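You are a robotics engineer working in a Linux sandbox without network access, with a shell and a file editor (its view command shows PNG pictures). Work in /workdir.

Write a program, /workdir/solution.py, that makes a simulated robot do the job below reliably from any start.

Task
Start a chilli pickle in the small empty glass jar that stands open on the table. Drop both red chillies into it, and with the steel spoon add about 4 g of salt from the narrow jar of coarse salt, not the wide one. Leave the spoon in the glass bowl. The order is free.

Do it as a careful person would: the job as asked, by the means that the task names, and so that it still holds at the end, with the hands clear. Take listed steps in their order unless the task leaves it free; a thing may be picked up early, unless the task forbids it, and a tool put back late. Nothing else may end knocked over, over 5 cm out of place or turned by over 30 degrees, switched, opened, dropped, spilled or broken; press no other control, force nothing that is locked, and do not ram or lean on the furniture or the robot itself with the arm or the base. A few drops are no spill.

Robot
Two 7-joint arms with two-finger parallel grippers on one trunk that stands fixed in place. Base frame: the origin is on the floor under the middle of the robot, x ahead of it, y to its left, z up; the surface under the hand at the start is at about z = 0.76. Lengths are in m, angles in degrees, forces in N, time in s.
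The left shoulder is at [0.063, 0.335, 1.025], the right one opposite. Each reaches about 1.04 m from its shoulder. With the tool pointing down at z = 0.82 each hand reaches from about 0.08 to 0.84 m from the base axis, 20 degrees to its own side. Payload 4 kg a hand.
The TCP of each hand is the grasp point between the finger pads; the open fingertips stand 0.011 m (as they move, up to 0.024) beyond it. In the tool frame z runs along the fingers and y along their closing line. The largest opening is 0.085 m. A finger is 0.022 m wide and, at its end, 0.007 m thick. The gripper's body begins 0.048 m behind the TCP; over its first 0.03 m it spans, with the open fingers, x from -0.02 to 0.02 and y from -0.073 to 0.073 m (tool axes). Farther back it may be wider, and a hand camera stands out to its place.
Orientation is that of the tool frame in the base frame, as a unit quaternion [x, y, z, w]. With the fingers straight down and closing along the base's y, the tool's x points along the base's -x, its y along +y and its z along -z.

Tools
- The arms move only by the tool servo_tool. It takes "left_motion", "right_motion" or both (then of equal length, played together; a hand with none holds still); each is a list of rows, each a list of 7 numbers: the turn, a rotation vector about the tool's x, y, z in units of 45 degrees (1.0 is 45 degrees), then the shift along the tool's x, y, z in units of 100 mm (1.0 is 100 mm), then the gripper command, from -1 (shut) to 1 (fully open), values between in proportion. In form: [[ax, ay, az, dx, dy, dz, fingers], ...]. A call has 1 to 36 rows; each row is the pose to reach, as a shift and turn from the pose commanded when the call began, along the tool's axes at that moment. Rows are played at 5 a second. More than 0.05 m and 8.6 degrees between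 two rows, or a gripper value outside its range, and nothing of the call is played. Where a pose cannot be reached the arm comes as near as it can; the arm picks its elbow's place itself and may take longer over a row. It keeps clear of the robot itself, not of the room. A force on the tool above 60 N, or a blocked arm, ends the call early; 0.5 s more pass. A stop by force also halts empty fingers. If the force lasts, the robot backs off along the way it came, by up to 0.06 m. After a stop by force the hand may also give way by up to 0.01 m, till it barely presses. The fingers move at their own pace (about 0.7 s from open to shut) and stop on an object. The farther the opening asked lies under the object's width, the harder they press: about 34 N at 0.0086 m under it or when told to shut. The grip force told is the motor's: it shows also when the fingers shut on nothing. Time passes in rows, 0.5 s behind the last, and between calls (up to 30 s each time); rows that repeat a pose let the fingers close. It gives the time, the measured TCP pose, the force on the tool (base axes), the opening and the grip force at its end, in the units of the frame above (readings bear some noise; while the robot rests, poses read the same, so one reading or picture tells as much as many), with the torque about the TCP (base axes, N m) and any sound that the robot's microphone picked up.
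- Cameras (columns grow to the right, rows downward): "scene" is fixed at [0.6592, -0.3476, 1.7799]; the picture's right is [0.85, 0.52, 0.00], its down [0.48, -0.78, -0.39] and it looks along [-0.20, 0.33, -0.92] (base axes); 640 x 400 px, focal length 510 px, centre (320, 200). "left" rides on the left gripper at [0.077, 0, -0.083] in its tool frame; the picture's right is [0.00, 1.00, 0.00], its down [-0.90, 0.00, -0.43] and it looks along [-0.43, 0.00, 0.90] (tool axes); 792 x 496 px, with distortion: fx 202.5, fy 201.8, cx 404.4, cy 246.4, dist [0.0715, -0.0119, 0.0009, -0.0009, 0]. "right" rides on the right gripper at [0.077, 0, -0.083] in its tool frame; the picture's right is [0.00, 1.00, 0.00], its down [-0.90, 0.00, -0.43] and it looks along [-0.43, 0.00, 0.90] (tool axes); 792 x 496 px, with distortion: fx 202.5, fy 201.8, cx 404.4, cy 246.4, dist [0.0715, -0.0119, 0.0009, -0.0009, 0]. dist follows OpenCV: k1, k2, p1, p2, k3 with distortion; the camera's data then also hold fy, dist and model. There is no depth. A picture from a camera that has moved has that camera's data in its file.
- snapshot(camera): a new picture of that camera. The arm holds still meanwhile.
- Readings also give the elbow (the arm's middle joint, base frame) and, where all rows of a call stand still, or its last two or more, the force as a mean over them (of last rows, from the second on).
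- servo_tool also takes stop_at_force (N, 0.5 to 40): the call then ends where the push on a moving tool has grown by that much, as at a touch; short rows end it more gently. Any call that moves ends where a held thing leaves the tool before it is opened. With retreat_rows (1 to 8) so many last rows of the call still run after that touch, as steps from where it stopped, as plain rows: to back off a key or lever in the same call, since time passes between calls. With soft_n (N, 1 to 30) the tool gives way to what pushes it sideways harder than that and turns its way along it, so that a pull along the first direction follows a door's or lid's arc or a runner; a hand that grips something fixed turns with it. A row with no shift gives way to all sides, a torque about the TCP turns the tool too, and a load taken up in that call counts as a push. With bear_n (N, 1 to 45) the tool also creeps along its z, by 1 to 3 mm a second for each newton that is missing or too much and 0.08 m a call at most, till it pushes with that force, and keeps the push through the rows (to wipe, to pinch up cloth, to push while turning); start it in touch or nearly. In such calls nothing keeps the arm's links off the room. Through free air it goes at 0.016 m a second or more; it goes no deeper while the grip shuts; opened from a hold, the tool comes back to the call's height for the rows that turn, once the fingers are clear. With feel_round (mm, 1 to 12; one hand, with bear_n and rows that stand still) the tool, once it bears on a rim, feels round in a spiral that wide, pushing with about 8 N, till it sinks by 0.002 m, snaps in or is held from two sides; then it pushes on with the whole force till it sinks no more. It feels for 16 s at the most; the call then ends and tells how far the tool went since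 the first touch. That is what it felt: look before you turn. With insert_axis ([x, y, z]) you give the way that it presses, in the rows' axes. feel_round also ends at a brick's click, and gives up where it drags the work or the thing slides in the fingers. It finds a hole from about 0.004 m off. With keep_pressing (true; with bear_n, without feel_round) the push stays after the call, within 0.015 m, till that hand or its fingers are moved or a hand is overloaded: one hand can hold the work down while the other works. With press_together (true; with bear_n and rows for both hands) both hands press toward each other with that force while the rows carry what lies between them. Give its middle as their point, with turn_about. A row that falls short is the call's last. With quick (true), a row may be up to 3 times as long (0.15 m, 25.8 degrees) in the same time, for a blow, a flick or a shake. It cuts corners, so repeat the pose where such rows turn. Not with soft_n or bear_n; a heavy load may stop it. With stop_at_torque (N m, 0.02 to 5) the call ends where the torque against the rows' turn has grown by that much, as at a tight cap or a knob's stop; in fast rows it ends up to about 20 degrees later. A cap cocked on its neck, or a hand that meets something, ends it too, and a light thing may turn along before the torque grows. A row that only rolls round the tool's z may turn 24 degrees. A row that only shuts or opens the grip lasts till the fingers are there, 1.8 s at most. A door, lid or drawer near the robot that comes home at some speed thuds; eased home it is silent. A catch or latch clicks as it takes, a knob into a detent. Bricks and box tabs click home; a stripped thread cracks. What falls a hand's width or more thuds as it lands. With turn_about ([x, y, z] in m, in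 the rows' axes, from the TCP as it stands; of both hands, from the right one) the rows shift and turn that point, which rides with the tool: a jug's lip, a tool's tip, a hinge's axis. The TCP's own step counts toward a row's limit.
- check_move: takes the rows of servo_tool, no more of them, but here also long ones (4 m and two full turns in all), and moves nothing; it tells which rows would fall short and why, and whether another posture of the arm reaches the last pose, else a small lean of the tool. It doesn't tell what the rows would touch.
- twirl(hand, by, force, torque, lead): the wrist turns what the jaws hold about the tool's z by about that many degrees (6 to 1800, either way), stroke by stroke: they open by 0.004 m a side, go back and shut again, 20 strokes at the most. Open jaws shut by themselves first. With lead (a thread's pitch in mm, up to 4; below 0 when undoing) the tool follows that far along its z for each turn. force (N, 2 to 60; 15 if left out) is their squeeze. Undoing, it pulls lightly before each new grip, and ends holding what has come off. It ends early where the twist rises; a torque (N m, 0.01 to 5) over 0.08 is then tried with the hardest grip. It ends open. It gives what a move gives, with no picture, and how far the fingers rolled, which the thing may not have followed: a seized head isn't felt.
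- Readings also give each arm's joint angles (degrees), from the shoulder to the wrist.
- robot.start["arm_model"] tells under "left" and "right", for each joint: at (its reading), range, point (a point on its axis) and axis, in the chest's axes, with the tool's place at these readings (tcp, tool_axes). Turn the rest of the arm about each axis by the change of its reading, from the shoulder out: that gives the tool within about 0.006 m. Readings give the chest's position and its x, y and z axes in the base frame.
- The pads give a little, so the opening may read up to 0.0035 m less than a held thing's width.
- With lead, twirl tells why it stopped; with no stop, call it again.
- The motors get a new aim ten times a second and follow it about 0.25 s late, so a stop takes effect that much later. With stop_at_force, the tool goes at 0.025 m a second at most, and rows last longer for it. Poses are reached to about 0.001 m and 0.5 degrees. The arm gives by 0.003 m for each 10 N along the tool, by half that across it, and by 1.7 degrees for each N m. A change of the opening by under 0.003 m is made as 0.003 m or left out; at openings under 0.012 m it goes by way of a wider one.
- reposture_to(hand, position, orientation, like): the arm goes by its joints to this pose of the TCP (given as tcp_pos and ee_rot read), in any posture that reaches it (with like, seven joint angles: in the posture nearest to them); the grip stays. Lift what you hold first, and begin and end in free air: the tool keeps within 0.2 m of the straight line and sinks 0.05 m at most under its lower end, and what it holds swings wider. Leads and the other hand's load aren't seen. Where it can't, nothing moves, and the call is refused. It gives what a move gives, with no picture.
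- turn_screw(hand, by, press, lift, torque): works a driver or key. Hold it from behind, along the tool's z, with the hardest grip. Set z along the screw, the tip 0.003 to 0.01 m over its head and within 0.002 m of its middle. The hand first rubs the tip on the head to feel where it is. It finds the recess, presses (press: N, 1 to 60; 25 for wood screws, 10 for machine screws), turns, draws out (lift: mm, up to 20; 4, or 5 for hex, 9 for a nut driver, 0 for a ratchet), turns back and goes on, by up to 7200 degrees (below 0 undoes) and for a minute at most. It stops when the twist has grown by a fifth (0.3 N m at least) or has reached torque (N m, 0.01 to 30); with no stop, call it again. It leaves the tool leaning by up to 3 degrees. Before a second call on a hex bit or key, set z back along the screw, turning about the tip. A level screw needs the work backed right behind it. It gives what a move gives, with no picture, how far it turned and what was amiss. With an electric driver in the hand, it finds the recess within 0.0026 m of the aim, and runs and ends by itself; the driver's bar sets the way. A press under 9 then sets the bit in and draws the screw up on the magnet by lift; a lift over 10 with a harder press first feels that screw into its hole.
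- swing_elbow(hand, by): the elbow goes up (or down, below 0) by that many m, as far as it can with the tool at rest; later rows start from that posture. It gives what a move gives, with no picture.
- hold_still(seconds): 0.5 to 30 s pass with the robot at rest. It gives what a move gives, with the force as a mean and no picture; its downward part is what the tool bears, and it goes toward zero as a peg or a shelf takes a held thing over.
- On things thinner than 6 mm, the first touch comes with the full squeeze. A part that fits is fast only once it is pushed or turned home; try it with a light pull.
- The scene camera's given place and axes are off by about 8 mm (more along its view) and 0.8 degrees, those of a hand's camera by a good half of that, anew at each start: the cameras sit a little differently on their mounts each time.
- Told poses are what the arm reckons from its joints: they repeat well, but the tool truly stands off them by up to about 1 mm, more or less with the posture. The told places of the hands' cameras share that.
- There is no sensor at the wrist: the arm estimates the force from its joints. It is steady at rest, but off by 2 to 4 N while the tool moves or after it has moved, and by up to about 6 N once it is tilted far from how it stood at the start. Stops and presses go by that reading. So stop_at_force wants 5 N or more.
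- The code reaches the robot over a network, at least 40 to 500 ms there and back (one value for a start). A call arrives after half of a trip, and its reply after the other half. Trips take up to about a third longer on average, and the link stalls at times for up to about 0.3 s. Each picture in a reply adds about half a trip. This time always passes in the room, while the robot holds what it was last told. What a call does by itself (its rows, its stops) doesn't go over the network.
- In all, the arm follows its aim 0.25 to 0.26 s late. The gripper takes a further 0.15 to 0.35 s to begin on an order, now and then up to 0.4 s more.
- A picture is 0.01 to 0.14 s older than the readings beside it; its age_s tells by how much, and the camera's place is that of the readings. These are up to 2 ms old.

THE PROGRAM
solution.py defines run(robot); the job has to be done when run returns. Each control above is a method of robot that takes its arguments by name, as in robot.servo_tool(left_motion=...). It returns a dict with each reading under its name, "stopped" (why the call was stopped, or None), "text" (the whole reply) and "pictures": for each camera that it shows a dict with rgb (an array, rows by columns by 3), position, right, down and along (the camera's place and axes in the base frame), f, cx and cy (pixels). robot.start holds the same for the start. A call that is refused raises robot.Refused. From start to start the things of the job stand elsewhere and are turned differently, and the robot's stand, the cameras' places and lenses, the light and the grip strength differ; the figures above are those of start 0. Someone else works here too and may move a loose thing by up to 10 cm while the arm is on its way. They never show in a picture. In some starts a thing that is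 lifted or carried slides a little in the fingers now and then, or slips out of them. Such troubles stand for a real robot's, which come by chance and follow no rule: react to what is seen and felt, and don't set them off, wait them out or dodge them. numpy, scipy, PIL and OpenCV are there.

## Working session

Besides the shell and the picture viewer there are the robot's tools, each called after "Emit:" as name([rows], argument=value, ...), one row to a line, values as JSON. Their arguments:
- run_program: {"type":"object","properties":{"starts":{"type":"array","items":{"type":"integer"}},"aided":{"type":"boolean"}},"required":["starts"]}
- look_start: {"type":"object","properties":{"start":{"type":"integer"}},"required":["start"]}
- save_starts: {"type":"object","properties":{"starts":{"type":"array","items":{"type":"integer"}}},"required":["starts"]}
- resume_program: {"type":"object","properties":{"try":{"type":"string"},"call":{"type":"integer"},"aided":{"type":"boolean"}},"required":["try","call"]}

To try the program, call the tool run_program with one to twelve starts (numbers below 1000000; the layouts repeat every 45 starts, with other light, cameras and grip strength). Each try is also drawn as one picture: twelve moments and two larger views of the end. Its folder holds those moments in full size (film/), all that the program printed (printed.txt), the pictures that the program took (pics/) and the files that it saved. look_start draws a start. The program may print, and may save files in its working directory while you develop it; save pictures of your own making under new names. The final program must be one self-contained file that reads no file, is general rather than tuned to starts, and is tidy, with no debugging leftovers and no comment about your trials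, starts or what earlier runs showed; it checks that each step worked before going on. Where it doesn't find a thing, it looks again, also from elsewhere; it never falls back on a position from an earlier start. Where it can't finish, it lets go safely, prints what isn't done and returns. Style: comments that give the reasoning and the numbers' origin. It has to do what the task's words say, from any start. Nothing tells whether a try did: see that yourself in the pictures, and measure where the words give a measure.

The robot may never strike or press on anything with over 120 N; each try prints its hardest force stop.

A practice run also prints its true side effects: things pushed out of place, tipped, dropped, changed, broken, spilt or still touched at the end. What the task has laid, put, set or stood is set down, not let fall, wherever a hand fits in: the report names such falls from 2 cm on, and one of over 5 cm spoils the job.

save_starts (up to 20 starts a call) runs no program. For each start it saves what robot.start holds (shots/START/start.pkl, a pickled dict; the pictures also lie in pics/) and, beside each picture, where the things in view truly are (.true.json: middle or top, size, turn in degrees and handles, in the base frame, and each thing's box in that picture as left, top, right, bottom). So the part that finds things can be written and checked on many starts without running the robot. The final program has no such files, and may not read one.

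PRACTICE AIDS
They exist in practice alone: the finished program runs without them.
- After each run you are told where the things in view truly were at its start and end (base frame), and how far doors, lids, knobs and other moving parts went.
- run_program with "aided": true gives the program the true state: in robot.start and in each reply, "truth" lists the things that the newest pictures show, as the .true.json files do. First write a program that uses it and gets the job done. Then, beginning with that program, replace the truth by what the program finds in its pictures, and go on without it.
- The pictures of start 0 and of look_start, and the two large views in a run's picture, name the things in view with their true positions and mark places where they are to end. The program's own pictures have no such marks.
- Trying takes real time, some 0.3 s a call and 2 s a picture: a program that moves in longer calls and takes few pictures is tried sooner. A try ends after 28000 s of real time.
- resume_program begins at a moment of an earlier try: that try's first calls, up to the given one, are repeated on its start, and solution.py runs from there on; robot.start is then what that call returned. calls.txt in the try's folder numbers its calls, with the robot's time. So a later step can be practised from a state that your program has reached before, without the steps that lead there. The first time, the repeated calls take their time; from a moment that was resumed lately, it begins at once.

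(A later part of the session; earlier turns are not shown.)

```bash
cd /workdir && cat src/30_arms.py src/40_seeing.py
```

```text
# ---------------------------------------------------------------- the arms and what is in their way

class Arm:
    """Kinematics of one arm from the told model. Every method works on a batch of postures."""

    def __init__(self, start, hand):
        model, chest = start["arm_model"][hand], np.array(start["chest position"])
        self.zero, self.limits = np.radians(model["at"]), np.radians(model["range"])
        self.points = np.array(model["point"]) + chest
        self.axes = np.array([unit(a) for a in model["axis"]])
        self.shoulder = self.points[1]
        self.tool = pose(np.array(model["tcp"]) + chest,
                         Rotation.from_matrix(np.array(model["tool_axes"]).T).as_matrix())
        self.twists = np.zeros((7, 4, 4))
        for twist, axis, point in zip(self.twists, self.axes, self.points):
            twist[:3, :3] = np.cross(axis, np.eye(3)).T
            twist[:3, 3] = -np.cross(axis, point)

    def forward(self, q):
        """Tool pose, and a point and the direction of each joint axis."""
        t = (q - self.zero)[..., None, None]
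        links = np.eye(4) + np.sin(t) * self.twists + (1 - np.cos(t)) * (self.twists @ self.twists)
        for i in range(1, 7):
            links[..., i, :, :] = links[..., i - 1, :, :] @ links[..., i, :, :]
        R = links[..., :3, :3]
        return (links[..., 6, :, :] @ self.tool, (R @ self.points[..., None])[..., 0] + links[..., :3, 3],
                (R @ self.axes[..., None])[..., 0])

    def approach(self, q, goal, rounds, frozen=()):
        """Least joint motion toward the goals, which is also how the robot follows its rows.
        Returns the postures and how far they fall short (m; a radian counts as 0.3 m)."""
        for k in range(rounds + 1):
            T, points, directions = self.forward(q)
            spin = Rotation.from_matrix(goal[:, :3, :3] @ T[:, :3, :3].transpose(0, 2, 1)).as_rotvec()
            error = np.hstack([goal[:, :3, 3] - T[:, :3, 3], 0.3 * spin])
            if k == rounds:
                return q, np.linalg.norm(error, axis=1)
            J = np.concatenate([np.cross(directions, T[:, None, :3, 3] - points), 0.3 * directions], 2)
            J[:, list(frozen)] = 0
            step = (J @ np.linalg.solve(J.transpose(0, 2, 1) @ J + 1e-4 * np.eye(6), error[..., None]))[..., 0]
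            step *= np.minimum(1, 0.4 / (np.abs(step).max(1, keepdims=True) + 1e-9))
            q = np.clip(q + step, *self.limits.T)

    def follow(self, q, paths):
        """Postures and shortfalls along paths of tool poses; short paths wait at their end."""
        postures, shortfalls = [], []
        for k in range(max(map(len, paths))):
            q, short = self.approach(q, np.array([p[min(k, len(p) - 1)] for p in paths]), 3)
            postures.append(q)
            shortfalls.append(short)
        return np.stack(postures, 1), np.stack(shortfalls, 1)

    def upright(self, goals):
        """For each goal the two postures with the elbow on top: wrist bent one way or the other."""
        goals = np.repeat(np.array(goals), 2, 0)
        upper, fore, hand = 0.421, 0.314, 0.31          # link lengths, from the told model
        wrist = goals[:, :3, 3] - hand * goals[:, :3, 2] - self.shoulder
        span = np.clip(np.linalg.norm(wrist, axis=1), 0.25, 0.73)
        q = np.zeros((len(goals), 7))
        q[:, 0] = -np.arctan2(wrist[:, 1], wrist[:, 0])
        q[:, 1] = (np.arctan2(np.hypot(wrist[:, 0], wrist[:, 1]), wrist[:, 2])
                   - np.arccos((upper ** 2 + span ** 2 - fore ** 2) / (2 * upper * span)))
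        q[:, 3] = np.arccos((span ** 2 - upper ** 2 - fore ** 2) / (2 * upper * fore))
        # The three wrist joints are Euler angles about their axes as they stand at zero.
        T, _, directions = self.forward(q)
        z, y = directions[:, 4], directions[:, 5]
        y = y - z * np.sum(y * z, 1, keepdims=True)
        B = np.stack([np.cross(y, z), y, z], 2)
        rest = B.transpose(0, 2, 1) @ goals[:, :3, :3] @ T[:, :3, :3].transpose(0, 2, 1) @ B
        side = np.tile([1.0, -1.0], len(goals) // 2)
        q[:, 4] = np.arctan2(side * rest[:, 1, 2], side * rest[:, 0, 2])
        q[:, 5] = side * np.arccos(np.clip(rest[:, 2, 2], -1, 1))
        q[:, 6] = np.arctan2(side * rest[:, 2, 1], -side * rest[:, 2, 0]) * np.sign(np.sum(z * directions[:, 6], 1))
        return self.approach(np.clip(q, *self.limits.T), goals, 6)[0]

    def strain(self, q):
        """Cost of a posture: joints near their ends, the arm nearly stretched, the elbow swung aside."""
        room = np.degrees(np.minimum(q - self.limits[:, 0], self.limits[:, 1] - q))
        stretched = np.maximum(0, 30 - np.degrees(q[..., 3])) / 20
        return np.sum((np.maximum(0, 14 - room) / 8) ** 2, -1) + stretched ** 2 + (q[..., 2] / 1.3) ** 2

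    def balls(self, q, opening, load):
        """The arm, the hand and its load as balls (x, y, z, radius). The hand's are measured from
        side views: fingers, knuckles, body, the camera, the boxes beside and behind it."""
        half = opening / 2
        hand = [(0, s * y, z, r) for s in (-1, 1) for y, z, r in
                ((half + 0.004, 0.005, 0.011), (half + 0.012, -0.02, 0.014), (0.03 + 0.55 * half, -0.055, 0.02))]
        hand += [(0, 0, -0.078, 0.028), (0, 0, -0.125, 0.039), (0, 0, -0.18, 0.038), (0, 0, -0.24, 0.041),
                 (0.082, 0, -0.097, 0.026), (-0.04, 0, -0.098, 0.022),
                 (0.065, 0.025, -0.152, 0.027), (0.065, -0.025, -0.152, 0.027)]
        hand = np.array(hand + list(load))
        T, points, _ = self.forward(q)
        centres = hand[:, :3] @ np.swapaxes(T[..., :3, :3], -1, -2) + T[..., None, :3, 3]
        shoulder, elbow, wrist = (points[..., i:i + 1, :] for i in (1, 3, 5))
        share = np.array([[0.25], [0.5], [0.75], [1.0]])
        centres = np.concatenate([centres, elbow + share * (wrist - elbow), shoulder + share * (elbow - shoulder)], -2)
        radii = np.concatenate([hand[:, 3], [0.05, 0.05, 0.05, 0.056, 0.055, 0.055, 0.055, 0.062]])
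        return np.concatenate([centres, np.broadcast_to(radii[:, None], centres.shape[:-1] + (1,))], -1)


class Room:
    """What stands on the table: a height map of everything that hides the cloth, and the glass
    things, which hide nothing, as upright cylinders (x, y, radius, top)."""
    UNSEEN = TABLE + 0.125      # where the cloth was not seen, something as tall as the jars may stand

    def __init__(self):
        self.grid = Grid((0.1, -0.8), (1.3, 0.8), 0.005)
        self.heights = np.full(self.grid.shape, self.UNSEEN)
        self.cloth = self.heights == TABLE          # where bare cloth was seen
        self.glass = {}

    def survey(self, pictures):
        """Where two pictures show the same piece of cloth, both lines of sight to it are free.
        The map holds the highest point that no such line passes through."""
        fine = Grid((0.1, -0.8), (1.3, 0.8), 0.0025)
        points = fine.points(TABLE)
        flats, usable = [], []
        for p in pictures:
            flat = blur(p.sample(np.log(p.rgb[..., 1].astype(np.float32) + 12), points), 1.3)
            flats.append(flat - blur(flat, 5))
            usable.append(p.shows(points) & (p.grain(points) < 0.006))
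        cloth = np.zeros((len(pictures),) + fine.shape, np.float32)
        for a, b in itertools.combinations(range(len(pictures)), 2):
            alike = 2 * blur(flats[a] * flats[b], 3) / (blur(flats[a] ** 2 + flats[b] ** 2, 3) + 0.0004)
            same = cv2.morphologyEx(np.uint8((alike > 0.75) & usable[a] & usable[b]), cv2.MORPH_OPEN, np.ones((7, 7)))
            cloth[[a, b]] += same
        levels = np.arange(TABLE + 0.01, self.UNSEEN, 0.01)
        solid = np.ones((len(levels),) + self.grid.shape, bool)
        for layer, z in zip(solid, levels):
            for p, seen in zip(pictures, cloth):
                cells = fine.cell(p.eye + (self.grid.points(z) - p.eye) * (p.eye[2] - TABLE) / (p.eye[2] - z))
                layer &= cv2.remap(seen, np.float32(cells[..., 1]), np.float32(cells[..., 0]), cv2.INTER_NEAREST) == 0
        # What floats was only hidden: a thing stands on the table, and overhangs its foot by 15 mm at most.
        solid = ndimage.binary_opening(solid, np.ones((1, 3, 3)))
        standing = solid & ndimage.maximum_filter(np.logical_and.accumulate(solid), (1, 7, 7))
        self.heights = np.max(np.where(standing, levels[:, None, None] + 0.005, TABLE), 0)
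        self.cloth = self.heights == TABLE

    def clear(self, centre, radius):
        self.heights[np.linalg.norm(self.grid.points(0)[..., :2] - centre[:2], axis=-1) < radius] = TABLE

    def open_up(self, centre, radius):
        """Round a small thing on open cloth, what counts as unseen is the air beyond the table's edge."""
        parts = ndimage.label(self.heights > TABLE)[0]
        unseen = np.isin(parts, parts[self.heights > self.UNSEEN - 0.005])
        self.heights[unseen & (np.linalg.norm(self.grid.points(0)[..., :2] - centre[:2], axis=-1) < radius)] = TABLE

    def height(self, points):
        cells = np.rint(self.grid.cell(points)).astype(int)
        return self.heights[tuple(np.clip(cells[..., k], 0, self.grid.shape[k] - 1) for k in (0, 1))]

    def crowding(self, balls, margin, skip=()):
        """How deep (m) the balls, grown by margin, reach into things, at the worst."""
        centres, radii = balls[..., :3], balls[..., 3] + margin
        worst = np.zeros(radii.shape)
        low = centres[..., 2] - radii < self.UNSEEN
        c, r = centres[low], radii[low]
        deep = np.zeros(len(r))
        underside = np.vstack([-UP, circle(-0.55 * UP, 0.83, n=8)])
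        for direction in underside:
            points = c + r[:, None] * direction
            top = self.height(points)
            deep = np.maximum(deep, np.where(top > TABLE, top, TABLE - margin - 0.006) - points[:, 2])
        deep = np.minimum(deep, 0.012)          # the map is coarse and errs on the tall side
        for name, (x, y, radius, top) in self.glass.items():
            if name not in skip:
                outside = np.hypot(c[:, 0] - x, c[:, 1] - y) - radius
                above = c[:, 2] - top
                away = np.where(np.maximum(outside, above) > 0,
                                np.hypot(np.maximum(outside, 0), np.maximum(above, 0)), np.maximum(outside, above))
                deep = np.maximum(deep, r - away)
        worst[low] = deep
        return worst


class GiveUp(Exception):
    """A step cannot be done; the text says why."""


class Hands:
    """The robot: its readings, its pictures, and moves that are checked against the model first."""

    def __init__(self, robot):
        self.robot, self.now = robot, robot.start
        self.arms = {h: Arm(robot.start, h) for h in HANDS}
        self.aim = {h: self.tool(h) for h in HANDS}
        self.grip = {h: 1.0 for h in HANDS}
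        self.load = {h: [] for h in HANDS}
        self.mounts = {name: np.zeros(6) for name in HANDS}
        self.room = Room()
        self.stop = None            # why the last move was stopped

    def tool(self, hand):
        return pose(self.now[hand + "_tcp_pos"], Rotation.from_quat(self.now[hand + "_ee_rot"]).as_matrix())

    def joints(self, hand):
        return np.radians(self.now[hand + "_joint angles"])

    def opening(self, hand):
        return self.now[hand + "_gripper_width"]

    def picture(self, camera, reply=None):
        reply = reply or self.robot.snapshot(camera=camera)
        return Picture(reply["pictures"][camera], self.mounts[camera], camera, self.tool(camera), self.opening(camera))

    def play(self, hand, path, opening=None, **options):
        """Runs the tool through these poses. Returns whether it got to the last one."""
        if opening is not None:
            self.grip[hand] = float(np.clip(opening / 0.0425 - 1, -1, 1))
        for first in range(0, len(path), 36):
            part = path[first:first + 36]
            steps = [inverse(self.aim[hand]) @ T for T in part]
            rows = [[*map(float, Rotation.from_matrix(S[:3, :3]).as_rotvec() / (np.pi / 4)),
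                     *map(float, S[:3, 3] / 0.1), self.grip[hand]] for S in steps]
            self.now = self.robot.servo_tool(**{hand + "_motion": rows}, **options)
            self.stop = self.now["stopped"]
            if "blocked" in (self.stop or ""):      # the arm swings back to where it was stopped
                self.now = self.robot.hold_still(seconds=1.0)
            distance, angle = gap(part[-1], self.tool(hand))
            while not self.stop and (distance > 0.003 or angle > 1.5):      # near full stretch the arm settles slowly
                DEBUG('   LATE', hand, round(distance, 4), round(angle, 1), self.now['time_s'])
                self.now, before = self.robot.hold_still(seconds=0.5), distance + 0.002 * angle
                distance, angle = gap(part[-1], self.tool(hand))
                if distance + 0.002 * angle > before - 0.0005:
                    break
            # Rows count from the commanded pose, which becomes the measured one after a stop.
            self.aim[hand] = part[-1] if not self.stop and distance < 0.003 and angle < 1.5 else self.tool(hand)
            if self.stop or distance > 0.008 or angle > 3:
                return False
        return True

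    def move(self, hand, *poses, step=0.04, swing=7.5, **options):
        return self.play(hand, route([self.aim[hand], *poses], step, swing), **options)

    def fingers(self, hand, opening):
        """A row that only works the fingers lasts till they are there."""
        self.play(hand, [self.aim[hand]], opening)
        return self.opening(hand)

    def clearance(self, hand, balls, skip=()):
        """For each way, how near (m) the hand and the forearm come to the rest of the robot."""
        other = OTHER[hand]
        # The arms' own posts and the mast between them, as seen in the scene picture.
        fixed = [(x, y, z, 0.05) for x, y in ((0.06, 0.33), (0.06, -0.33), (-0.02, 0)) for z in (0.8, 0.88, 0.96)]
        fixed = np.array(fixed + [(-0.02, 0, z, 0.04) for z in np.arange(1.04, 1.6, 0.08)])
        if other not in skip:
            fixed = np.vstack([fixed, self.arms[other].balls(self.joints(other), self.opening(other), self.load[other])])
        flat = balls[..., :-4, :].reshape(-1, 4)
        apart = np.sqrt(np.maximum(np.sum(flat[:, :3] ** 2, 1)[:, None] + np.sum(fixed[:, :3] ** 2, 1)
                                   - 2 * flat[:, :3] @ fixed[:, :3].T, 0)) - flat[:, 3:] - fixed[:, 3]
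        return apart.min(1).reshape(len(balls), -1).min(1)

    def costs(self, hand, postures, shortfalls, opening, skip):
        """One number for each way through these postures; over 100 it must not be taken."""
        arm = self.arms[hand]
        balls = arm.balls(postures, opening, self.load[hand])
        apart = self.clearance(hand, balls, skip)
        deep = self.room.crowding(balls, 0.012, skip).max(1)
        jerk = np.degrees(np.abs(np.diff(postures, axis=1, prepend=postures[:, :1]))).max((1, 2))
        return (arm.strain(postures).max(1) + arm.strain(postures[:, -1]) + 1000 * (shortfalls.max(1) > 0.003)
                + np.sum((deep / 0.003) ** 2, 1) + 200 * (deep.max(1) > 0.0121)
                + (np.maximum(0, 0.02 - apart) / 0.003) ** 2 + (np.maximum(0, jerk - 18) / 10) ** 2)

    def rank(self, hand, options, opening=None, skip=()):
        """options are (penalty, key poses). Tries each from the elbow-up postures at its first pose;
        returns (cost, index, posture) of those that can be done, best first."""
        arm = self.arms[hand]
        starts = arm.upright([keys[0] for _, keys in options])
        paths = [[keys[0]] + route(keys, 0.04, 12) for _, keys in options for _ in range(2)]
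        cost = self.costs(hand, *arm.follow(starts, paths), opening or self.opening(hand), skip)
        total = cost + np.repeat([penalty for penalty, _ in options], 2)
        return [(total[k], k // 2, starts[k]) for k in np.argsort(total) if cost[k] < 100]

    def reach(self, hand, options, opening=None, skip=(), steady=False, step=0.045, swing=8.0, worse=12):
        """Brings the tool to the first pose of the best option and returns that option's index.
        Ways there are straight or by the joints, and arched more or less; steady allows only
        straight ones, which keep a load level. Where the best way ends worse than the best posture
        by that much, the arm changes its posture instead, if it can."""
        arm, here, q = self.arms[hand], self.aim[hand], self.joints(hand)
        width = opening or self.opening(hand)
        ranked = self.rank(hand, options, opening, skip)
        if not ranked:
            raise GiveUp("the %s hand has no clear way to the place" % hand)
        ways = []
        for _, index, goal in ranked[:10]:
            first = options[index][1][0]
            shapes = [line(here, first, 0.02, 4)]
            if not steady:
                shapes.append(list(arm.forward(np.linspace(q, goal, 40)[1:-1])[0]) + [first])
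            for shape, arch in itertools.product(shapes, (0, 0.06, 0.13)):
                rise = arch * np.minimum(1, 5 * np.minimum(s := np.linspace(0, 1, len(shape) + 1)[1:], 1 - s))
                ways.append((index, thin([here] + [shifted(T, UP * z) for T, z in zip(shape, rise)], step, swing)))
        postures, shortfalls = arm.follow(np.tile(q, (len(ways), 1)), [way for _, way in ways])
        # What the hand is bound for (skip) is kept clear of on the way, unless the hand starts from it.
        cost, careful = (self.costs(hand, postures, shortfalls, width, s) for s in (skip, set(skip) & set(HANDS)))
        # With the elbow raised on arrival, what comes after depends only on which way the wrist is bent.
        after = {(index, goal[5] > 0): total for total, index, goal in ranked}
        total = np.minimum(careful, 500) + 1000 * (cost >= 100) + [
            after.get((index, end[5] > 0), 1000) + 0.03 * len(way) for (index, way), end in zip(ways, postures[:, -1])]
        index, way = ways[int(np.argmin(total))]
        if total.min() < (1000 if steady else min(ranked[0][0] + worse, 1000)):
            if not self.play(hand, way, opening):
                raise GiveUp("the %s hand did not get through" % hand)
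            self.raise_elbow(hand)
            if steady or self.can(hand, options[index][1], skip):
                return index
        elif steady:
            raise GiveUp("the %s hand has no level way to the place" % hand)
        for _, index, goal in ranked[:4]:
            if self.change_posture(hand, options[index][1][0], goal, opening):
                return index
        if worse < 1000:
            return self.reach(hand, options, opening, skip, steady, step, swing, 1000)
        raise GiveUp("the %s arm cannot change its posture" % hand)

    def can(self, hand, keys, skip=()):
        """Whether the tool can go through these poses from the present posture."""
        way = self.arms[hand].follow(self.joints(hand)[None], [route([self.aim[hand], *keys], 0.04, 12)])
        return self.costs(hand, *way, self.opening(hand), skip)[0] < 100

    def raise_elbow(self, hand):
        """Following the tool lets the elbow drift aside, and the more so the further it has drifted."""
        arm = self.arms[hand]
        elbows = arm.forward(np.vstack([arm.upright([self.aim[hand]])[0], self.joints(hand)]))[1][:, 3]
        if elbows[0, 2] - elbows[1, 2] > 0.015:
            self.now = self.robot.swing_elbow(hand=hand, by=float(elbows[0, 2] - elbows[1, 2]))
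            DEBUG('   elbow', hand, (elbows[0] - elbows[1]).round(3), np.degrees(self.joints(hand)).round(), gap(self.aim[hand], self.tool(hand)), self.now['time_s'])

    def change_posture(self, hand, target, goal, opening):
        """Goes by the joints, high above everything. Returns whether there was such a way."""
        arm = self.arms[hand]
        raised, high = (shifted(T, UP * max(0, 1.05 - T[2, 3])) for T in (self.aim[hand], target))
        first, like = arm.follow(np.array([self.joints(hand), goal]), [line(self.aim[hand], raised), line(target, high)])[0][:, -1]
        way = np.vstack([np.linspace(self.joints(hand), first, 5), np.linspace(first, like, 25)])
        if self.clearance(hand, arm.balls(way[None], self.opening(hand), self.load[hand]))[0] < 0:
            return False
        if raised[2, 3] > self.aim[hand][2, 3] + 0.01:
            self.move(hand, raised)
        try:
            self.now = self.robot.reposture_to(
                hand=hand, position=high[:3, 3].tolist(), like=np.degrees(like).tolist(),
                orientation=Rotation.from_matrix(high[:3, :3]).as_quat().tolist())
        except self.robot.Refused:
            DEBUG('   REFUSED reposture', hand, np.degrees(first).round(), np.degrees(like).round())
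            return False
        self.aim[hand] = self.tool(hand)
        if not self.move(hand, target, opening=opening):
            raise GiveUp("the %s hand did not get through" % hand)
        return True


def thin(poses, step, swing):
    """As few rows as step and swing allow along these poses (the first is left out)."""
    fine = route(poses, step / 4, swing / 4)
    rows, last = [], poses[0]
    for T, following in zip(fine, fine[1:]):
        distance, angle = gap(last, following)
        if distance > step or angle > swing:
            rows.append(last := T)
    return rows + [poses[-1]]



# ---------------------------------------------------------------- finding the things

# Radius and height of the dark line that each vessel's rim draws, and the radius of its body.
RIMS = {"empty jar": (0.0344, 0.878, 0.040), "salt jar": (0.0305, 0.8835, 0.0375), "glass bowl": (0.0638, 0.8114, 0.065)}
BED = 0.797                 # height of the salt's surface in the standing jar
POD_RADIUS = 0.0045
WORKTOP = np.array([0.72, 0.0]), 0.6        # middle and half width of the part of the table that is in reach


def shade(picture):
    """Log brightness in the mix of colours in which the cloth's red and white nearly cancel,
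    so that what darkens the cloth stands out."""
    return np.log(picture.rgb.astype(np.float32) + 8) @ np.float32([3.0, -1.4, -0.6])


def slid(image, rows, columns):
    """Each cell gets the value that lies so many cells on."""
    return cv2.warpAffine(image, np.float32([[1, 0, columns], [0, 1, rows]]), image.shape[::-1],
                          flags=cv2.INTER_LINEAR | cv2.WARP_INVERSE_MAP)


def ring_votes(picture, grid, radius, z):
    """For a ring round each cell: the share of it that shows as a thin dark line (0 to 1), and
    the weight of that finding, which grows with sharpness and with how much of the ring is in view."""
    points = grid.points(z)
    pixel = picture.grain(points)
    weight = (picture.shows(points) * np.minimum(1, 0.0017 / pixel) ** 2).astype(np.float32)
    flat = blur(picture.sample(blur(shade(picture), 0.5), points), 0.0011 / grid.step)
    scale = (0.002 / grid.step) ** 2
    xx, yy, xy = (cv2.Sobel(flat, cv2.CV_32F, a, b, scale=scale / 4) for a, b in ((0, 2), (2, 0), (1, 1)))
    votes, total = np.zeros((2,) + grid.shape, np.float32)
    for c, s, _ in circle((0, 0, 0), 1, n=48).astype(np.float32):
        across = c * c * xx + 2 * c * s * xy + s * s * yy
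        along = xx + yy - across
        dark = np.clip((across - np.abs(along)) / 0.08, -0.5, 1)       # clipped, so a strong edge counts no more
        votes += slid(dark * weight, c * radius / grid.step, s * radius / grid.step)
        total += slid(weight, c * radius / grid.step, s * radius / grid.step)
    return votes / 48, total / 48


def vessel_scores(pictures, name, grid, apart=()):
    """How well that vessel's rim fits round each cell: about 0.5 for the real one, under 0.25 for chance.
    It is a mean over the pictures, and a ring at another height shows in one of them at the most.
    The salt jar must also show its white salt."""
    votes, total = np.sum([ring_votes(p, grid, *RIMS[name][:2]) for p in pictures], 0)
    score, points = votes / (total + 0.25), grid.points(BED)
    if name == "salt jar":
        white = np.clip((0.5 - fused(pictures, [redness(p) for p in pictures], points)) / 0.3, 0, 1)
        score *= 0.4 + 0.6 * blur(white, 0.01 / grid.step)
    for other in apart:
        score[np.linalg.norm(points[..., :2] - other[:2], axis=-1) < 0.06] = 0
    return score


def find_vessel(pictures, name, near, reach, apart=()):
    """The best place for that vessel's rim within reach of near, and its score."""
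    grid = Grid.around(near, reach + RIMS[name][0] + 0.006, 0.001 if reach < 0.05 else 0.002)
    within = np.abs(grid.points(0)[..., :2] - near[:2]).max(-1) <= reach
    cell, best = peak(vessel_scores(pictures, name, grid, apart) * within)
    return grid.at(cell, RIMS[name][1]), best


def redness(picture):
    """How much redder than grey each pixel is, in units of the cloth's range in this picture:
    0 for its palest threads, 1 for its reddest. That takes out the camera's colour cast."""
    red = np.log(picture.rgb.astype(np.float32) + 8) @ np.float32([1, -1, 0])
    points = Grid((0.25, -0.45), (1.1, 0.4), 0.005).points(TABLE)
    cloth = picture.sample(red, points)[picture.shows(points)]
    cloth = cloth[cloth > 0.02] if np.sum(cloth > 0.02) > 500 else np.array([0.1, 0.75])
    # The cloth's range is 0.3 to 0.5; a red thing that hides much of it must not count.
    pale, deep = np.percentile(cloth[cloth < np.percentile(cloth, 8) + 0.62], [8, 88])
    return (red - pale) / (deep - pale)


def fused(pictures, images, points):
    """Mean of the pictures' values at these points, with the sharper ones counting more."""
    weights = [p.shows(points) * (0.002 / p.grain(points)) ** 3 for p in pictures]
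    values = [p.sample(image, points) for p, image in zip(pictures, images)]
    return np.float32(np.sum(np.multiply(weights, values), 0) / (sum(weights) + 1e-6))


def find_chillies(pictures, grid):
    """Red pods, reddest first: about 70 by 9 mm, two to three times as red as the cloth and as bright, which
    the dark spikes of pepper are not. Each comes as a pose on its middle, x along it; from afar they blur to 17 mm."""
    points = grid.points(TABLE + POD_RADIUS + 0.0015)
    red = blur(fused(pictures, [redness(p) for p in pictures], points), 0.001 / grid.step)
    light = fused(pictures, [np.log(p.rgb[..., 0].astype(np.float32) + 8) for p in pictures], points)
    cloth = np.float32((red > 0.3) & (red < 1.3))
    light -= blur(light * cloth, 0.025 / grid.step) / (blur(cloth, 0.025 / grid.step) + 1e-6)
    parts = ndimage.label(cv2.morphologyEx(np.uint8(red > 1.55), cv2.MORPH_CLOSE, np.ones((3, 3))))[0]
    pods = []
    for k in 1 + np.flatnonzero(np.bincount(parts.ravel())[1:] * grid.step ** 2 > 0.00015):
        body, strength, bright = points[parts == k], np.percentile(red[parts == k], 80), np.median(light[parts == k])
        centre = body.mean(0)
        axis = np.linalg.svd(body - centre, full_matrices=False)[2][0]
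        side = np.cross(UP, axis)
        s, t = (body - centre) @ axis, (body - centre) @ side
        bend = np.polyfit(s, t, 2)
        length, width = np.ptp(s), 3.5 * np.std(t - np.polyval(bend, s))
        if 0.035 < length < 0.1 and width < 0.025: DEBUG('   cand', centre.round(3), 'len %.3f w %.4f str %.2f b %.2f' % (length, width, strength, bright))
        if 0.048 < length < 0.09 and width < 0.02 and strength > 1.95:
            middle = centre + bend[2] * side - 0.0015 * UP
            pods.append((strength, pose(middle, axes(UP, axis + bend[1] * side))))
    return [pod for _, pod in sorted(pods, key=lambda found: -found[0])]


def red_in_jar(picture, rim):
    """Area (square m) of chilli red within the jar's outline."""
    outline = np.vstack([circle([*rim[:2], z], 0.036, n=24) for z in (TABLE, rim[2])])
    within = cv2.fillConvexPoly(np.zeros(picture.rgb.shape[:2], np.uint8), cv2.convexHull(np.int32(picture.project(outline))), 1)
    pixel = np.linalg.norm(outline.mean(0) - picture.eye) / picture.focal[0]
    return float(np.sum(within * picture.free() * (blur(redness(picture), 0.6) > 1.55)) * pixel ** 2)
```

```bash
cd /workdir && cat src/45_spoon.py src/47_jar.py src/48_salt.py
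```

```text
# The spoon's frame: origin at the handle's end, z along the handle, x toward the hollow side.
# Rows: distance from the end, half width, height over the handle's plane.
# The bowl is an ellipse of 56 by 37 mm, a little narrower toward the tip.
SPOON = np.array([[0, 0, 0], [2, 3, 0], [5, 4.5, 0], [10, 5.7, 0], [18, 6.5, 0], [35, 6.5, 0], [70, 5.8, 0], [85, 4.2, 0],
                  [98, 3, -1.5], [108, 4, -4]] + [[140 + 28 * np.cos(t), 18.5 * np.sin(t) * (1 - 0.065 * np.cos(t)), -4]
                                                  for t in np.linspace(2.8, 0, 18)]) / 1000
SPOON_TIP = np.array([-0.004, 0, 0.168])
SPOON_OVERHANG = 0.0585     # of the handle beyond the glass bowl's rim, when the tip has slid to the far wall
BY_THE_FACES = pose(rotation=turn([0, 0, 1], 90))       # the right tool in the spoon's frame, its camera to the right


def spoon_outline(first, last, step=0.0035):
    """Points on the edge of that stretch of the spoon, and the directions out of it."""
    ring = np.vstack([SPOON[:, ::-1], (SPOON[:, ::-1] * [1, -1, 1])[::-1]])
    run = np.concatenate([[0], np.cumsum(np.linalg.norm(np.diff(ring, axis=0), axis=1))])
    at = np.arange(0.001, run[-1], step)
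    edge, ahead = (np.column_stack([np.interp(at + d, run, c) for c in ring.T]) for d in (0, 0.001))
    out = np.cross(ahead - edge, [1, 0, 0])
    keep = (first <= edge[:, 2]) & (edge[:, 2] <= last)
    return edge[keep], (out / np.linalg.norm(out, axis=1, keepdims=True))[keep]


def steel_features(picture):
    """Redness, log brightness, and whether the gripper is in the way."""
    return np.dstack([blur(redness(picture), 0.6), blur(np.log(picture.rgb[..., 0].astype(np.float32) + 8), 0.6),
                      picture.free().astype(np.float32)])


def outline_score(pictures, features, poses, outline, spread=0.0):
    """How well a steel shape fits at each pose, up to 1: grey inside, and either redder outside or
    a step in brightness. Steel mirrors the room, so it may be the darker or the lighter side."""
    edge, out = outline
    score, count = np.zeros((2, len(poses)))
    for p, feature in zip(pictures, features):
        reach = max(spread, 0.0005, 1.1 * np.linalg.norm(carry(poses[0], edge.mean(0)) - p.eye) / p.focal[0])
        inner, outer = (p.sample(feature, (edge + d * out) @ poses[:, :3, :3].transpose(0, 2, 1) + poses[:, None, :3, 3])
                        for d in (-min(reach, 0.003), reach))
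        seen = (inner[..., 2] * outer[..., 2] > 0.99) * min(1, 0.002 / reach + spread / 0.004)
        grey = np.clip((0.55 - inner[..., 0]) / 0.4, 0, 1)
        step = np.tanh((outer[..., 0] - inner[..., 0]) / 0.4) + np.tanh(np.abs(outer[..., 1] - inner[..., 1]) / 0.5)
        score += np.mean(seen * grey * step / 2, 1)
        count += np.mean(seen, 1)
    return score / (count + 0.15)


def climb(score, start, spread, rounds=6, tries=160):
    """Best parameters near start, by sampling ever closer round the best ones so far."""
    random = np.random.default_rng(0)
    best, spread = np.array(start, float), np.array(spread, float)
    for _ in range(rounds):
        trials = np.vstack([best, best + spread * random.standard_normal((tries, len(best)))])
        top = trials[np.argsort(-score(trials))[:tries // 12]]
        best, spread = top[:4].mean(0), 0.3 * spread + 0.8 * top.std(0)
    return best, float(score(best[None])[0])


def leaning(bowl, x):
    """Poses of a spoon that leans in the bowl, from rows of: the azimuth where it lies on the rim,
    its skew from that radius, how far it sticks out, its lift. Its tip lies 45 mm under the rim."""
    slope = np.degrees(np.arcsin(0.0452 / (SPOON_TIP[2] - np.clip(x[:, 2], 0.03, 0.1))))
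    rim = np.array([bowl[0], bowl[1], 0.8157]) + RIMS["glass bowl"][0] * heading(x[:, 0], 0 * slope).T + np.outer(x[:, 3], UP)
    turns = Rotation.from_euler("ZY", np.column_stack([x[:, 0] + x[:, 1] + 180, slope]), degrees=True).as_matrix()
    poses = np.tile(np.eye(4), (len(x), 1, 1))
    poses[:, :3, :3] = turns @ axes([1, 0, 0], UP)
    poses[:, :3, 3] = rim - x[:, 2:3] * poses[:, :3, 2]
    return poses


def find_leaning_spoon(pictures, bowl):
    features = [steel_features(p) for p in pictures]
    handle, whole = spoon_outline(0, 0.075), spoon_outline(0, 0.125)
    guesses = np.array(list(itertools.product(range(0, 360, 3), range(-30, 31, 5), (0.055, 0.065), [0])))
    guess = guesses[np.argmax(outline_score(pictures, features, leaning(bowl, guesses), handle, 0.003))]

    def score(x):
        return (outline_score(pictures, features, leaning(bowl, x), whole)
                - 0.01 * np.sum(((x[:, 2:] - [SPOON_OVERHANG, 0]) / [0.007, 0.002]) ** 2, 1))

    best, fit = climb(score, guess, [1.5, 3, 0.004, 0.0007])
    DEBUG('   spoon', best.round(4), round(fit, 2))
    return leaning(bowl, best[None])[0], fit


def held_spoon_poses(x):
    """Poses in the tool frame from rows of: the handle's end (3), its turn in the pads' plane and out of it."""
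    poses = np.tile(np.eye(4), (len(x), 1, 1))
    poses[:, :3, :3], poses[:, :3, 3] = Rotation.from_euler("YX", x[:, 3:], degrees=True).as_matrix(), x[:, :3]
    return poses @ inverse(BY_THE_FACES)


def fit_held_spoon(picture, tool, guess):
    """The spoon's pose in the hand whose tool is at that pose, from the other hand's picture, and how
    well it fits. The flat pads leave it free to slide and turn in their plane, and little else."""
    features = [steel_features(picture)]
    distance = np.linalg.norm(carry(tool @ guess, SPOON_TIP) - picture.eye)
    outline = spoon_outline(0.115, 1, 0.0015) if distance < 0.1 else spoon_outline(0.05, 1, 0.0025)
    usual = np.array([guess[0, 3], 0, guess[2, 3], np.degrees(np.arctan2(guess[0, 2], guess[2, 2])), 0])
    loose = np.array([0.002, 0.0004, 0.007, 3.5, 0.6])

    def score(x, spread=0.0):
        return (outline_score([picture], features, tool @ held_spoon_poses(x), outline, spread)
                - 0.004 * np.sum(((x - usual) / loose) ** 2, 1))

    rough, _ = climb(lambda x: score(x, 0.003), usual, loose, rounds=3, tries=500)
    rough, _ = climb(lambda x: score(x, 0.0015), rough, loose / 3, rounds=2)
    best, fit = max((climb(score, start, [0.001, 0.0003, 0.0015, 0.7, 0.4]) for start in (rough, usual)), key=lambda found: found[1])
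    DEBUG('   held spoon', round(distance, 3), best.round(4), round(fit, 2), carry(held_spoon_poses(best[None])[0], SPOON_TIP).round(4))
    return held_spoon_poses(best[None])[0], fit


# The salt jar's frame: origin in the middle of its mouth, z up its axis, x away from the hand.
JAR_HEIGHT = 0.1225
# Seen from the hand that holds it, the glass draws dark lines along the rim, the far side of the
# neck's foot and the near side of the shoulder. Rows: radius, depth under the rim, from and to (degrees).
JAR_LINES = ((0.0303, 0, -180, 180), (0.029, 0.0145, -80, 80), (0.0362, 0.027, 125, 235))
JAR_RIM_EDGES = ((0.0313, 0, -180, 180), (0.028, 0, -180, 180))


def held_jar_poses(x):
    """Poses in the tool frame from rows of: the mouth (3) and the axis' lean back toward the hand."""
    poses = np.tile(np.eye(4), (len(x), 1, 1))
    poses[:, :3, :3] = Rotation.from_euler("Y", x[:, 3], degrees=True).as_matrix() @ axes([1, 0, 0], [0, 0, 1])
    poses[:, :3, 3] = x[:, :3]
    return poses


def fit_held_jar(picture, guess):
    """The jar's pose in the hand, from that hand's own picture, and how well it fits (up to 1)."""
    grey = np.log(picture.rgb.astype(np.float32).mean(2) + 10)
    dark = np.tanh((blur(grey, 6) - blur(grey, 1.8)) / 0.25)
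    slope = np.dstack([cv2.Sobel(blur(grey, 1), cv2.CV_32F, a, b, scale=1 / 8) for a, b in ((1, 0), (0, 1))])

    def arcs(x, rows, ahead=0.0):
        points = np.array([r * heading(np.linspace(a, b, 48) + ahead, np.zeros(48)).T - d * UP for r, d, a, b in rows])
        poses = (picture.tool @ held_jar_poses(x))[:, None]
        return points @ poses[..., :3, :3].swapaxes(-1, -2) + poses[..., None, :3, 3]

    def lines(x):
        return picture.sample(dark, arcs(x, JAR_LINES)).mean((1, 2))

    def edges(x):
        points = arcs(x, JAR_RIM_EDGES)
        run = picture.project(arcs(x, JAR_RIM_EDGES, 1.0)) - picture.project(points)
        run /= np.linalg.norm(run, axis=-1, keepdims=True)
        g = picture.sample(slope, points)
        across, along = np.abs(g[..., 0] * run[..., 1] - g[..., 1] * run[..., 0]), np.abs(np.sum(g * run, -1))
        return np.tanh((across - 2 * along) / 0.12).mean((1, 2))

    # A jar that slides turns about the pads, which lie at the TCP, and moves along its axis or out of them.
    lean = np.degrees(np.arctan2(-guess[2, 2], guess[0, 2]))
    trials = np.array([[*turn([0, 1, 0], more) @ (guess[:3, 3] + up * guess[:3, 2] + out * guess[:3, 0]), lean + more]
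                       for more in np.arange(-16, 16.1, 1) for up in np.arange(-0.022, 0.0101, 0.001)
                       for out in np.arange(-0.006, 0.0061, 0.002)])
    starts, rough = [[*guess[:3, 3], lean]], lines(trials)
    for _ in range(6):
        starts.append(trials[np.argmax(rough)])
        rough[np.all(np.abs(trials - starts[-1]) < [0.0015, 1, 0.0015, 2.5], 1)] = -1

    def score(x):
        return (edges(x) + lines(x)) / 2

    fits = [climb(score, start, [0.0007, 0.0007, 0.0007, 1.2], tries=120) for start in starts]
    fits = [climb(score, start, [0.0005, 0.0003, 0.0005, 1.0], tries=120) for start, _ in fits]
    best, fit = max(fits, key=lambda found: found[1])
    DEBUG('   held jar', best.round(4), round(fit, 2), [round(f, 2) for _, f in fits])
    return held_jar_poses(best[None])[0], fit


JAR_FLOOR = 0.768           # height of the grains on the floor of the standing jar


def disc(diameter):
    return cv2.getStructuringElement(cv2.MORPH_ELLIPSE, (diameter, diameter))


def salt_in_jar(picture, bare, rim):
    """Grams on the jar's floor, from two pictures from above, one of them taken while it was bare. So
    little salt lies in one layer, and is what has grown brighter in green and blue, where the cloth is dark."""
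    grid = Grid.around(rim, 0.05, 0.00025)
    points = grid.points(TABLE)
    scale = (picture.eye[2] - JAR_FLOOR) / (picture.eye[2] - TABLE)
    floor = np.linalg.norm((picture.eye + scale * (points - picture.eye) - rim)[..., :2], axis=-1) < 0.0368
    now, then = (blur(p.sample(np.float32(p.rgb[..., 1:].mean(2)), points), 0.8) + 8 for p in (picture, bare))

    def misfit(shift):
        change = np.log(now / slid(then, *shift).clip(1))[floor]
        return np.mean(np.minimum(np.abs(change - np.median(change)), 0.1))

    then = slid(then, *min(itertools.product(range(-5, 6), repeat=2), key=misfit)).clip(1)
    # The cloth between the grains tells how the light has changed.
    change = np.log(now / then)
    light = np.median(change[floor])
    for _ in range(2):
        cloth = np.float32(floor & (cv2.dilate(np.uint8(np.abs(change - light) > 0.1), disc(5)) == 0))
        light = blur(change * cloth, 24) / (blur(cloth, 24) + 1e-9)
    then, brighter = then * np.exp(light), floor & (change - light > 0.1)
    # However blurred, a grain ends halfway between its own white and the cloth; its shaded facets
    # lie further out, at 0.3 of the way.
    white = cv2.dilate(now * brighter, disc(13))
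    salt = cv2.morphologyEx(np.uint8(brighter & (now - then > 0.3 * (white - then))), cv2.MORPH_CLOSE, disc(3))
    parts, count = ndimage.label(cv2.morphologyEx(salt, cv2.MORPH_OPEN, disc(5)))
    if not count:
        return 0.0
    peaks = ndimage.maximum(now, parts, np.arange(1, count + 1))
    grains = np.isin(parts, 1 + np.flatnonzero(peaks > 0.75 * np.percentile(now[parts > 0], 95)))
    if DEBUG: picture.mask, picture.points = np.uint8(grains), points
    # A small grain of 0.08 g covers 10.5 square mm, a big one of 0.33 g 43.
    return float(0.0076 * grains.sum() * (1000 * grid.step * scale) ** 2)


def pallor(picture, points, rim):
    """Log brightness of these points of the cloth, 0.5 mm apart, in green and blue, where salt stands out most.
    Also where they are in view: not behind the gripper, or the jar's rim and shoulder."""
    seen = cv2.erode(np.uint8(picture.shows(points)), disc(17)) > 0
    for radius, z in ((0.034, rim[2]), (0.038, rim[2] - 0.02)):
        through = picture.eye + (points - picture.eye) * (picture.eye[2] - z) / (picture.eye[2] - TABLE)
        seen &= np.abs(np.linalg.norm((through - rim)[..., :2], axis=-1) - radius) > 0.005
    return np.log(blur(picture.sample(np.float32(picture.rgb[..., 1:].mean(2)), points), 1) + 20), seen


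def middles(grid, mask):
    parts, count = ndimage.label(mask)
    return grid.at(np.reshape(ndimage.center_of_mass(mask, parts, range(1, count + 1)), (-1, 2)), 0)[:, :2]


def litter_round_jar(pictures, rim):
    """What lies under and round the standing jar: the places of stray grains, and of everything bigger.
    Glints on the glass lie elsewhere in each picture, and drop out of the median."""
    grid = Grid.around(rim, 0.17, 0.0005)
    points, layers = grid.points(TABLE + 0.001), []
    for p in pictures:
        pale, seen = pallor(p, points, rim)
        dot = cv2.dilate(pale - np.max([slid(pale, x, y) for x, y, _ in circle((0, 0, 0), 7, n=24)], 0), disc(5))
        light = blur(p.sample(np.float32(p.rgb[..., 0]), points), 1)
        layers.append(np.ma.array([dot, p.sample(redness(p), points), light / np.median(light[seen])], mask=[~seen] * 3))
    dot, red, light = np.float32(np.ma.median(np.ma.stack(layers), 0).filled(0))
    # The cloth has red within 25 mm everywhere; a board or a saucer has none. Herbs are green, twigs dark.
    red = blur(red, 2)
    things = (cv2.morphologyEx(red, cv2.MORPH_CLOSE, disc(101)) < 0.3) | (red < -0.3) | (red > 1.5) | (light < 0.4)
    things &= np.linalg.norm((points - rim)[..., :2], axis=-1) > 0.045
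    # A grain is 0.3 to 0.9 paler than all of the ring 3.5 mm round it, the cloth's own stitches hardly 0.24.
    return middles(grid, dot > 0.24), points[::4, ::4, :2][things[::4, ::4]]


def skipped_grains(before, after, rim):
    """The places that grains have left and those they have come to, between two pictures from one pose through
    the jar in the hand. With 1 mm of shift allowed for, those change by 0.2 or more, others by 0.12 at the most."""
    grid = Grid.around(rim, 0.056, 0.0005)
    points = grid.points(TABLE + 0.001)
    (then, seen), (now, _) = pallor(before, points, rim), pallor(after, points, rim)
    now -= blur(now - then, 12)
    away = np.linalg.norm((points - rim)[..., :2], axis=-1)
    return (middles(grid, seen & (away < 0.046) & (then - cv2.dilate(now, disc(5)) > 0.15)),
            middles(grid, seen & (away < 0.056) & (now - cv2.dilate(then, disc(5)) > 0.15)))


def salt_on_spoon(picture, spoon, heaped):
    """Grams in the spoon's bowl, from close by, good to about a fifth. Bare steel is smooth but for
    one long highlight; only among grains do edges run two ways at once."""
    cell = 0.2
    middle = carry(spoon, (-0.005, 0, 0.148))
    facing = axes(middle - picture.eye, spoon[:3, 2])
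    points = middle + (np.moveaxis(np.indices((260, 220)), 0, -1) - [130, 110]) @ facing[:, :2].T * cell / 1000
    outline = np.zeros(picture.rgb.shape[:2], np.uint8)
    cv2.fillPoly(outline, [np.int32(np.rint(picture.project(carry(spoon, spoon_outline(0.12, 1, 0.001)[0]))))], 1)
    bowl = picture.sample(outline, points)
    inner = np.float32(cv2.erode(bowl, disc(13)))
    a, b = np.gradient(blur(np.log(picture.sample(picture.rgb.astype(np.float32).mean(2), points) + 70), 1.8))
    size = np.hypot(a, b)
    noise = np.percentile(np.abs(a - blur(a, 6))[40:110, 60:160], 60)       # the bowl's rear half is mostly bare
    a, b = (np.clip((size - 3 * noise - 0.001) / 0.006, 0, 1) * g / (size + 1e-9) * inner for g in (a, b))
    aa, bb, ab = (blur(g, 4.5) / (blur(inner, 4.5) + 1e-3) for g in (a * a, b * b, a * b))
    corners = (aa + bb) / 2 - np.hypot((aa - bb) / 2, ab)
    salt = ndimage.binary_fill_holes(cv2.morphologyEx(np.uint8(corners > 0.06) * bowl, cv2.MORPH_CLOSE, disc(15)))
    salt = cv2.erode(np.uint8(salt) | 1 - bowl, disc(7)) & bowl
    area = salt.sum() * cell ** 2
    if DEBUG: picture.mask, picture.points, picture.area = salt, points, area
    # The heap grows higher as it grows wider: 430 square mm weigh 5.2 g as scooped, 3.6 g once tipped level.
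    return float(0.0041 * area + (1.87e-5 if heaped else 1.0e-5) * area ** 2)
```

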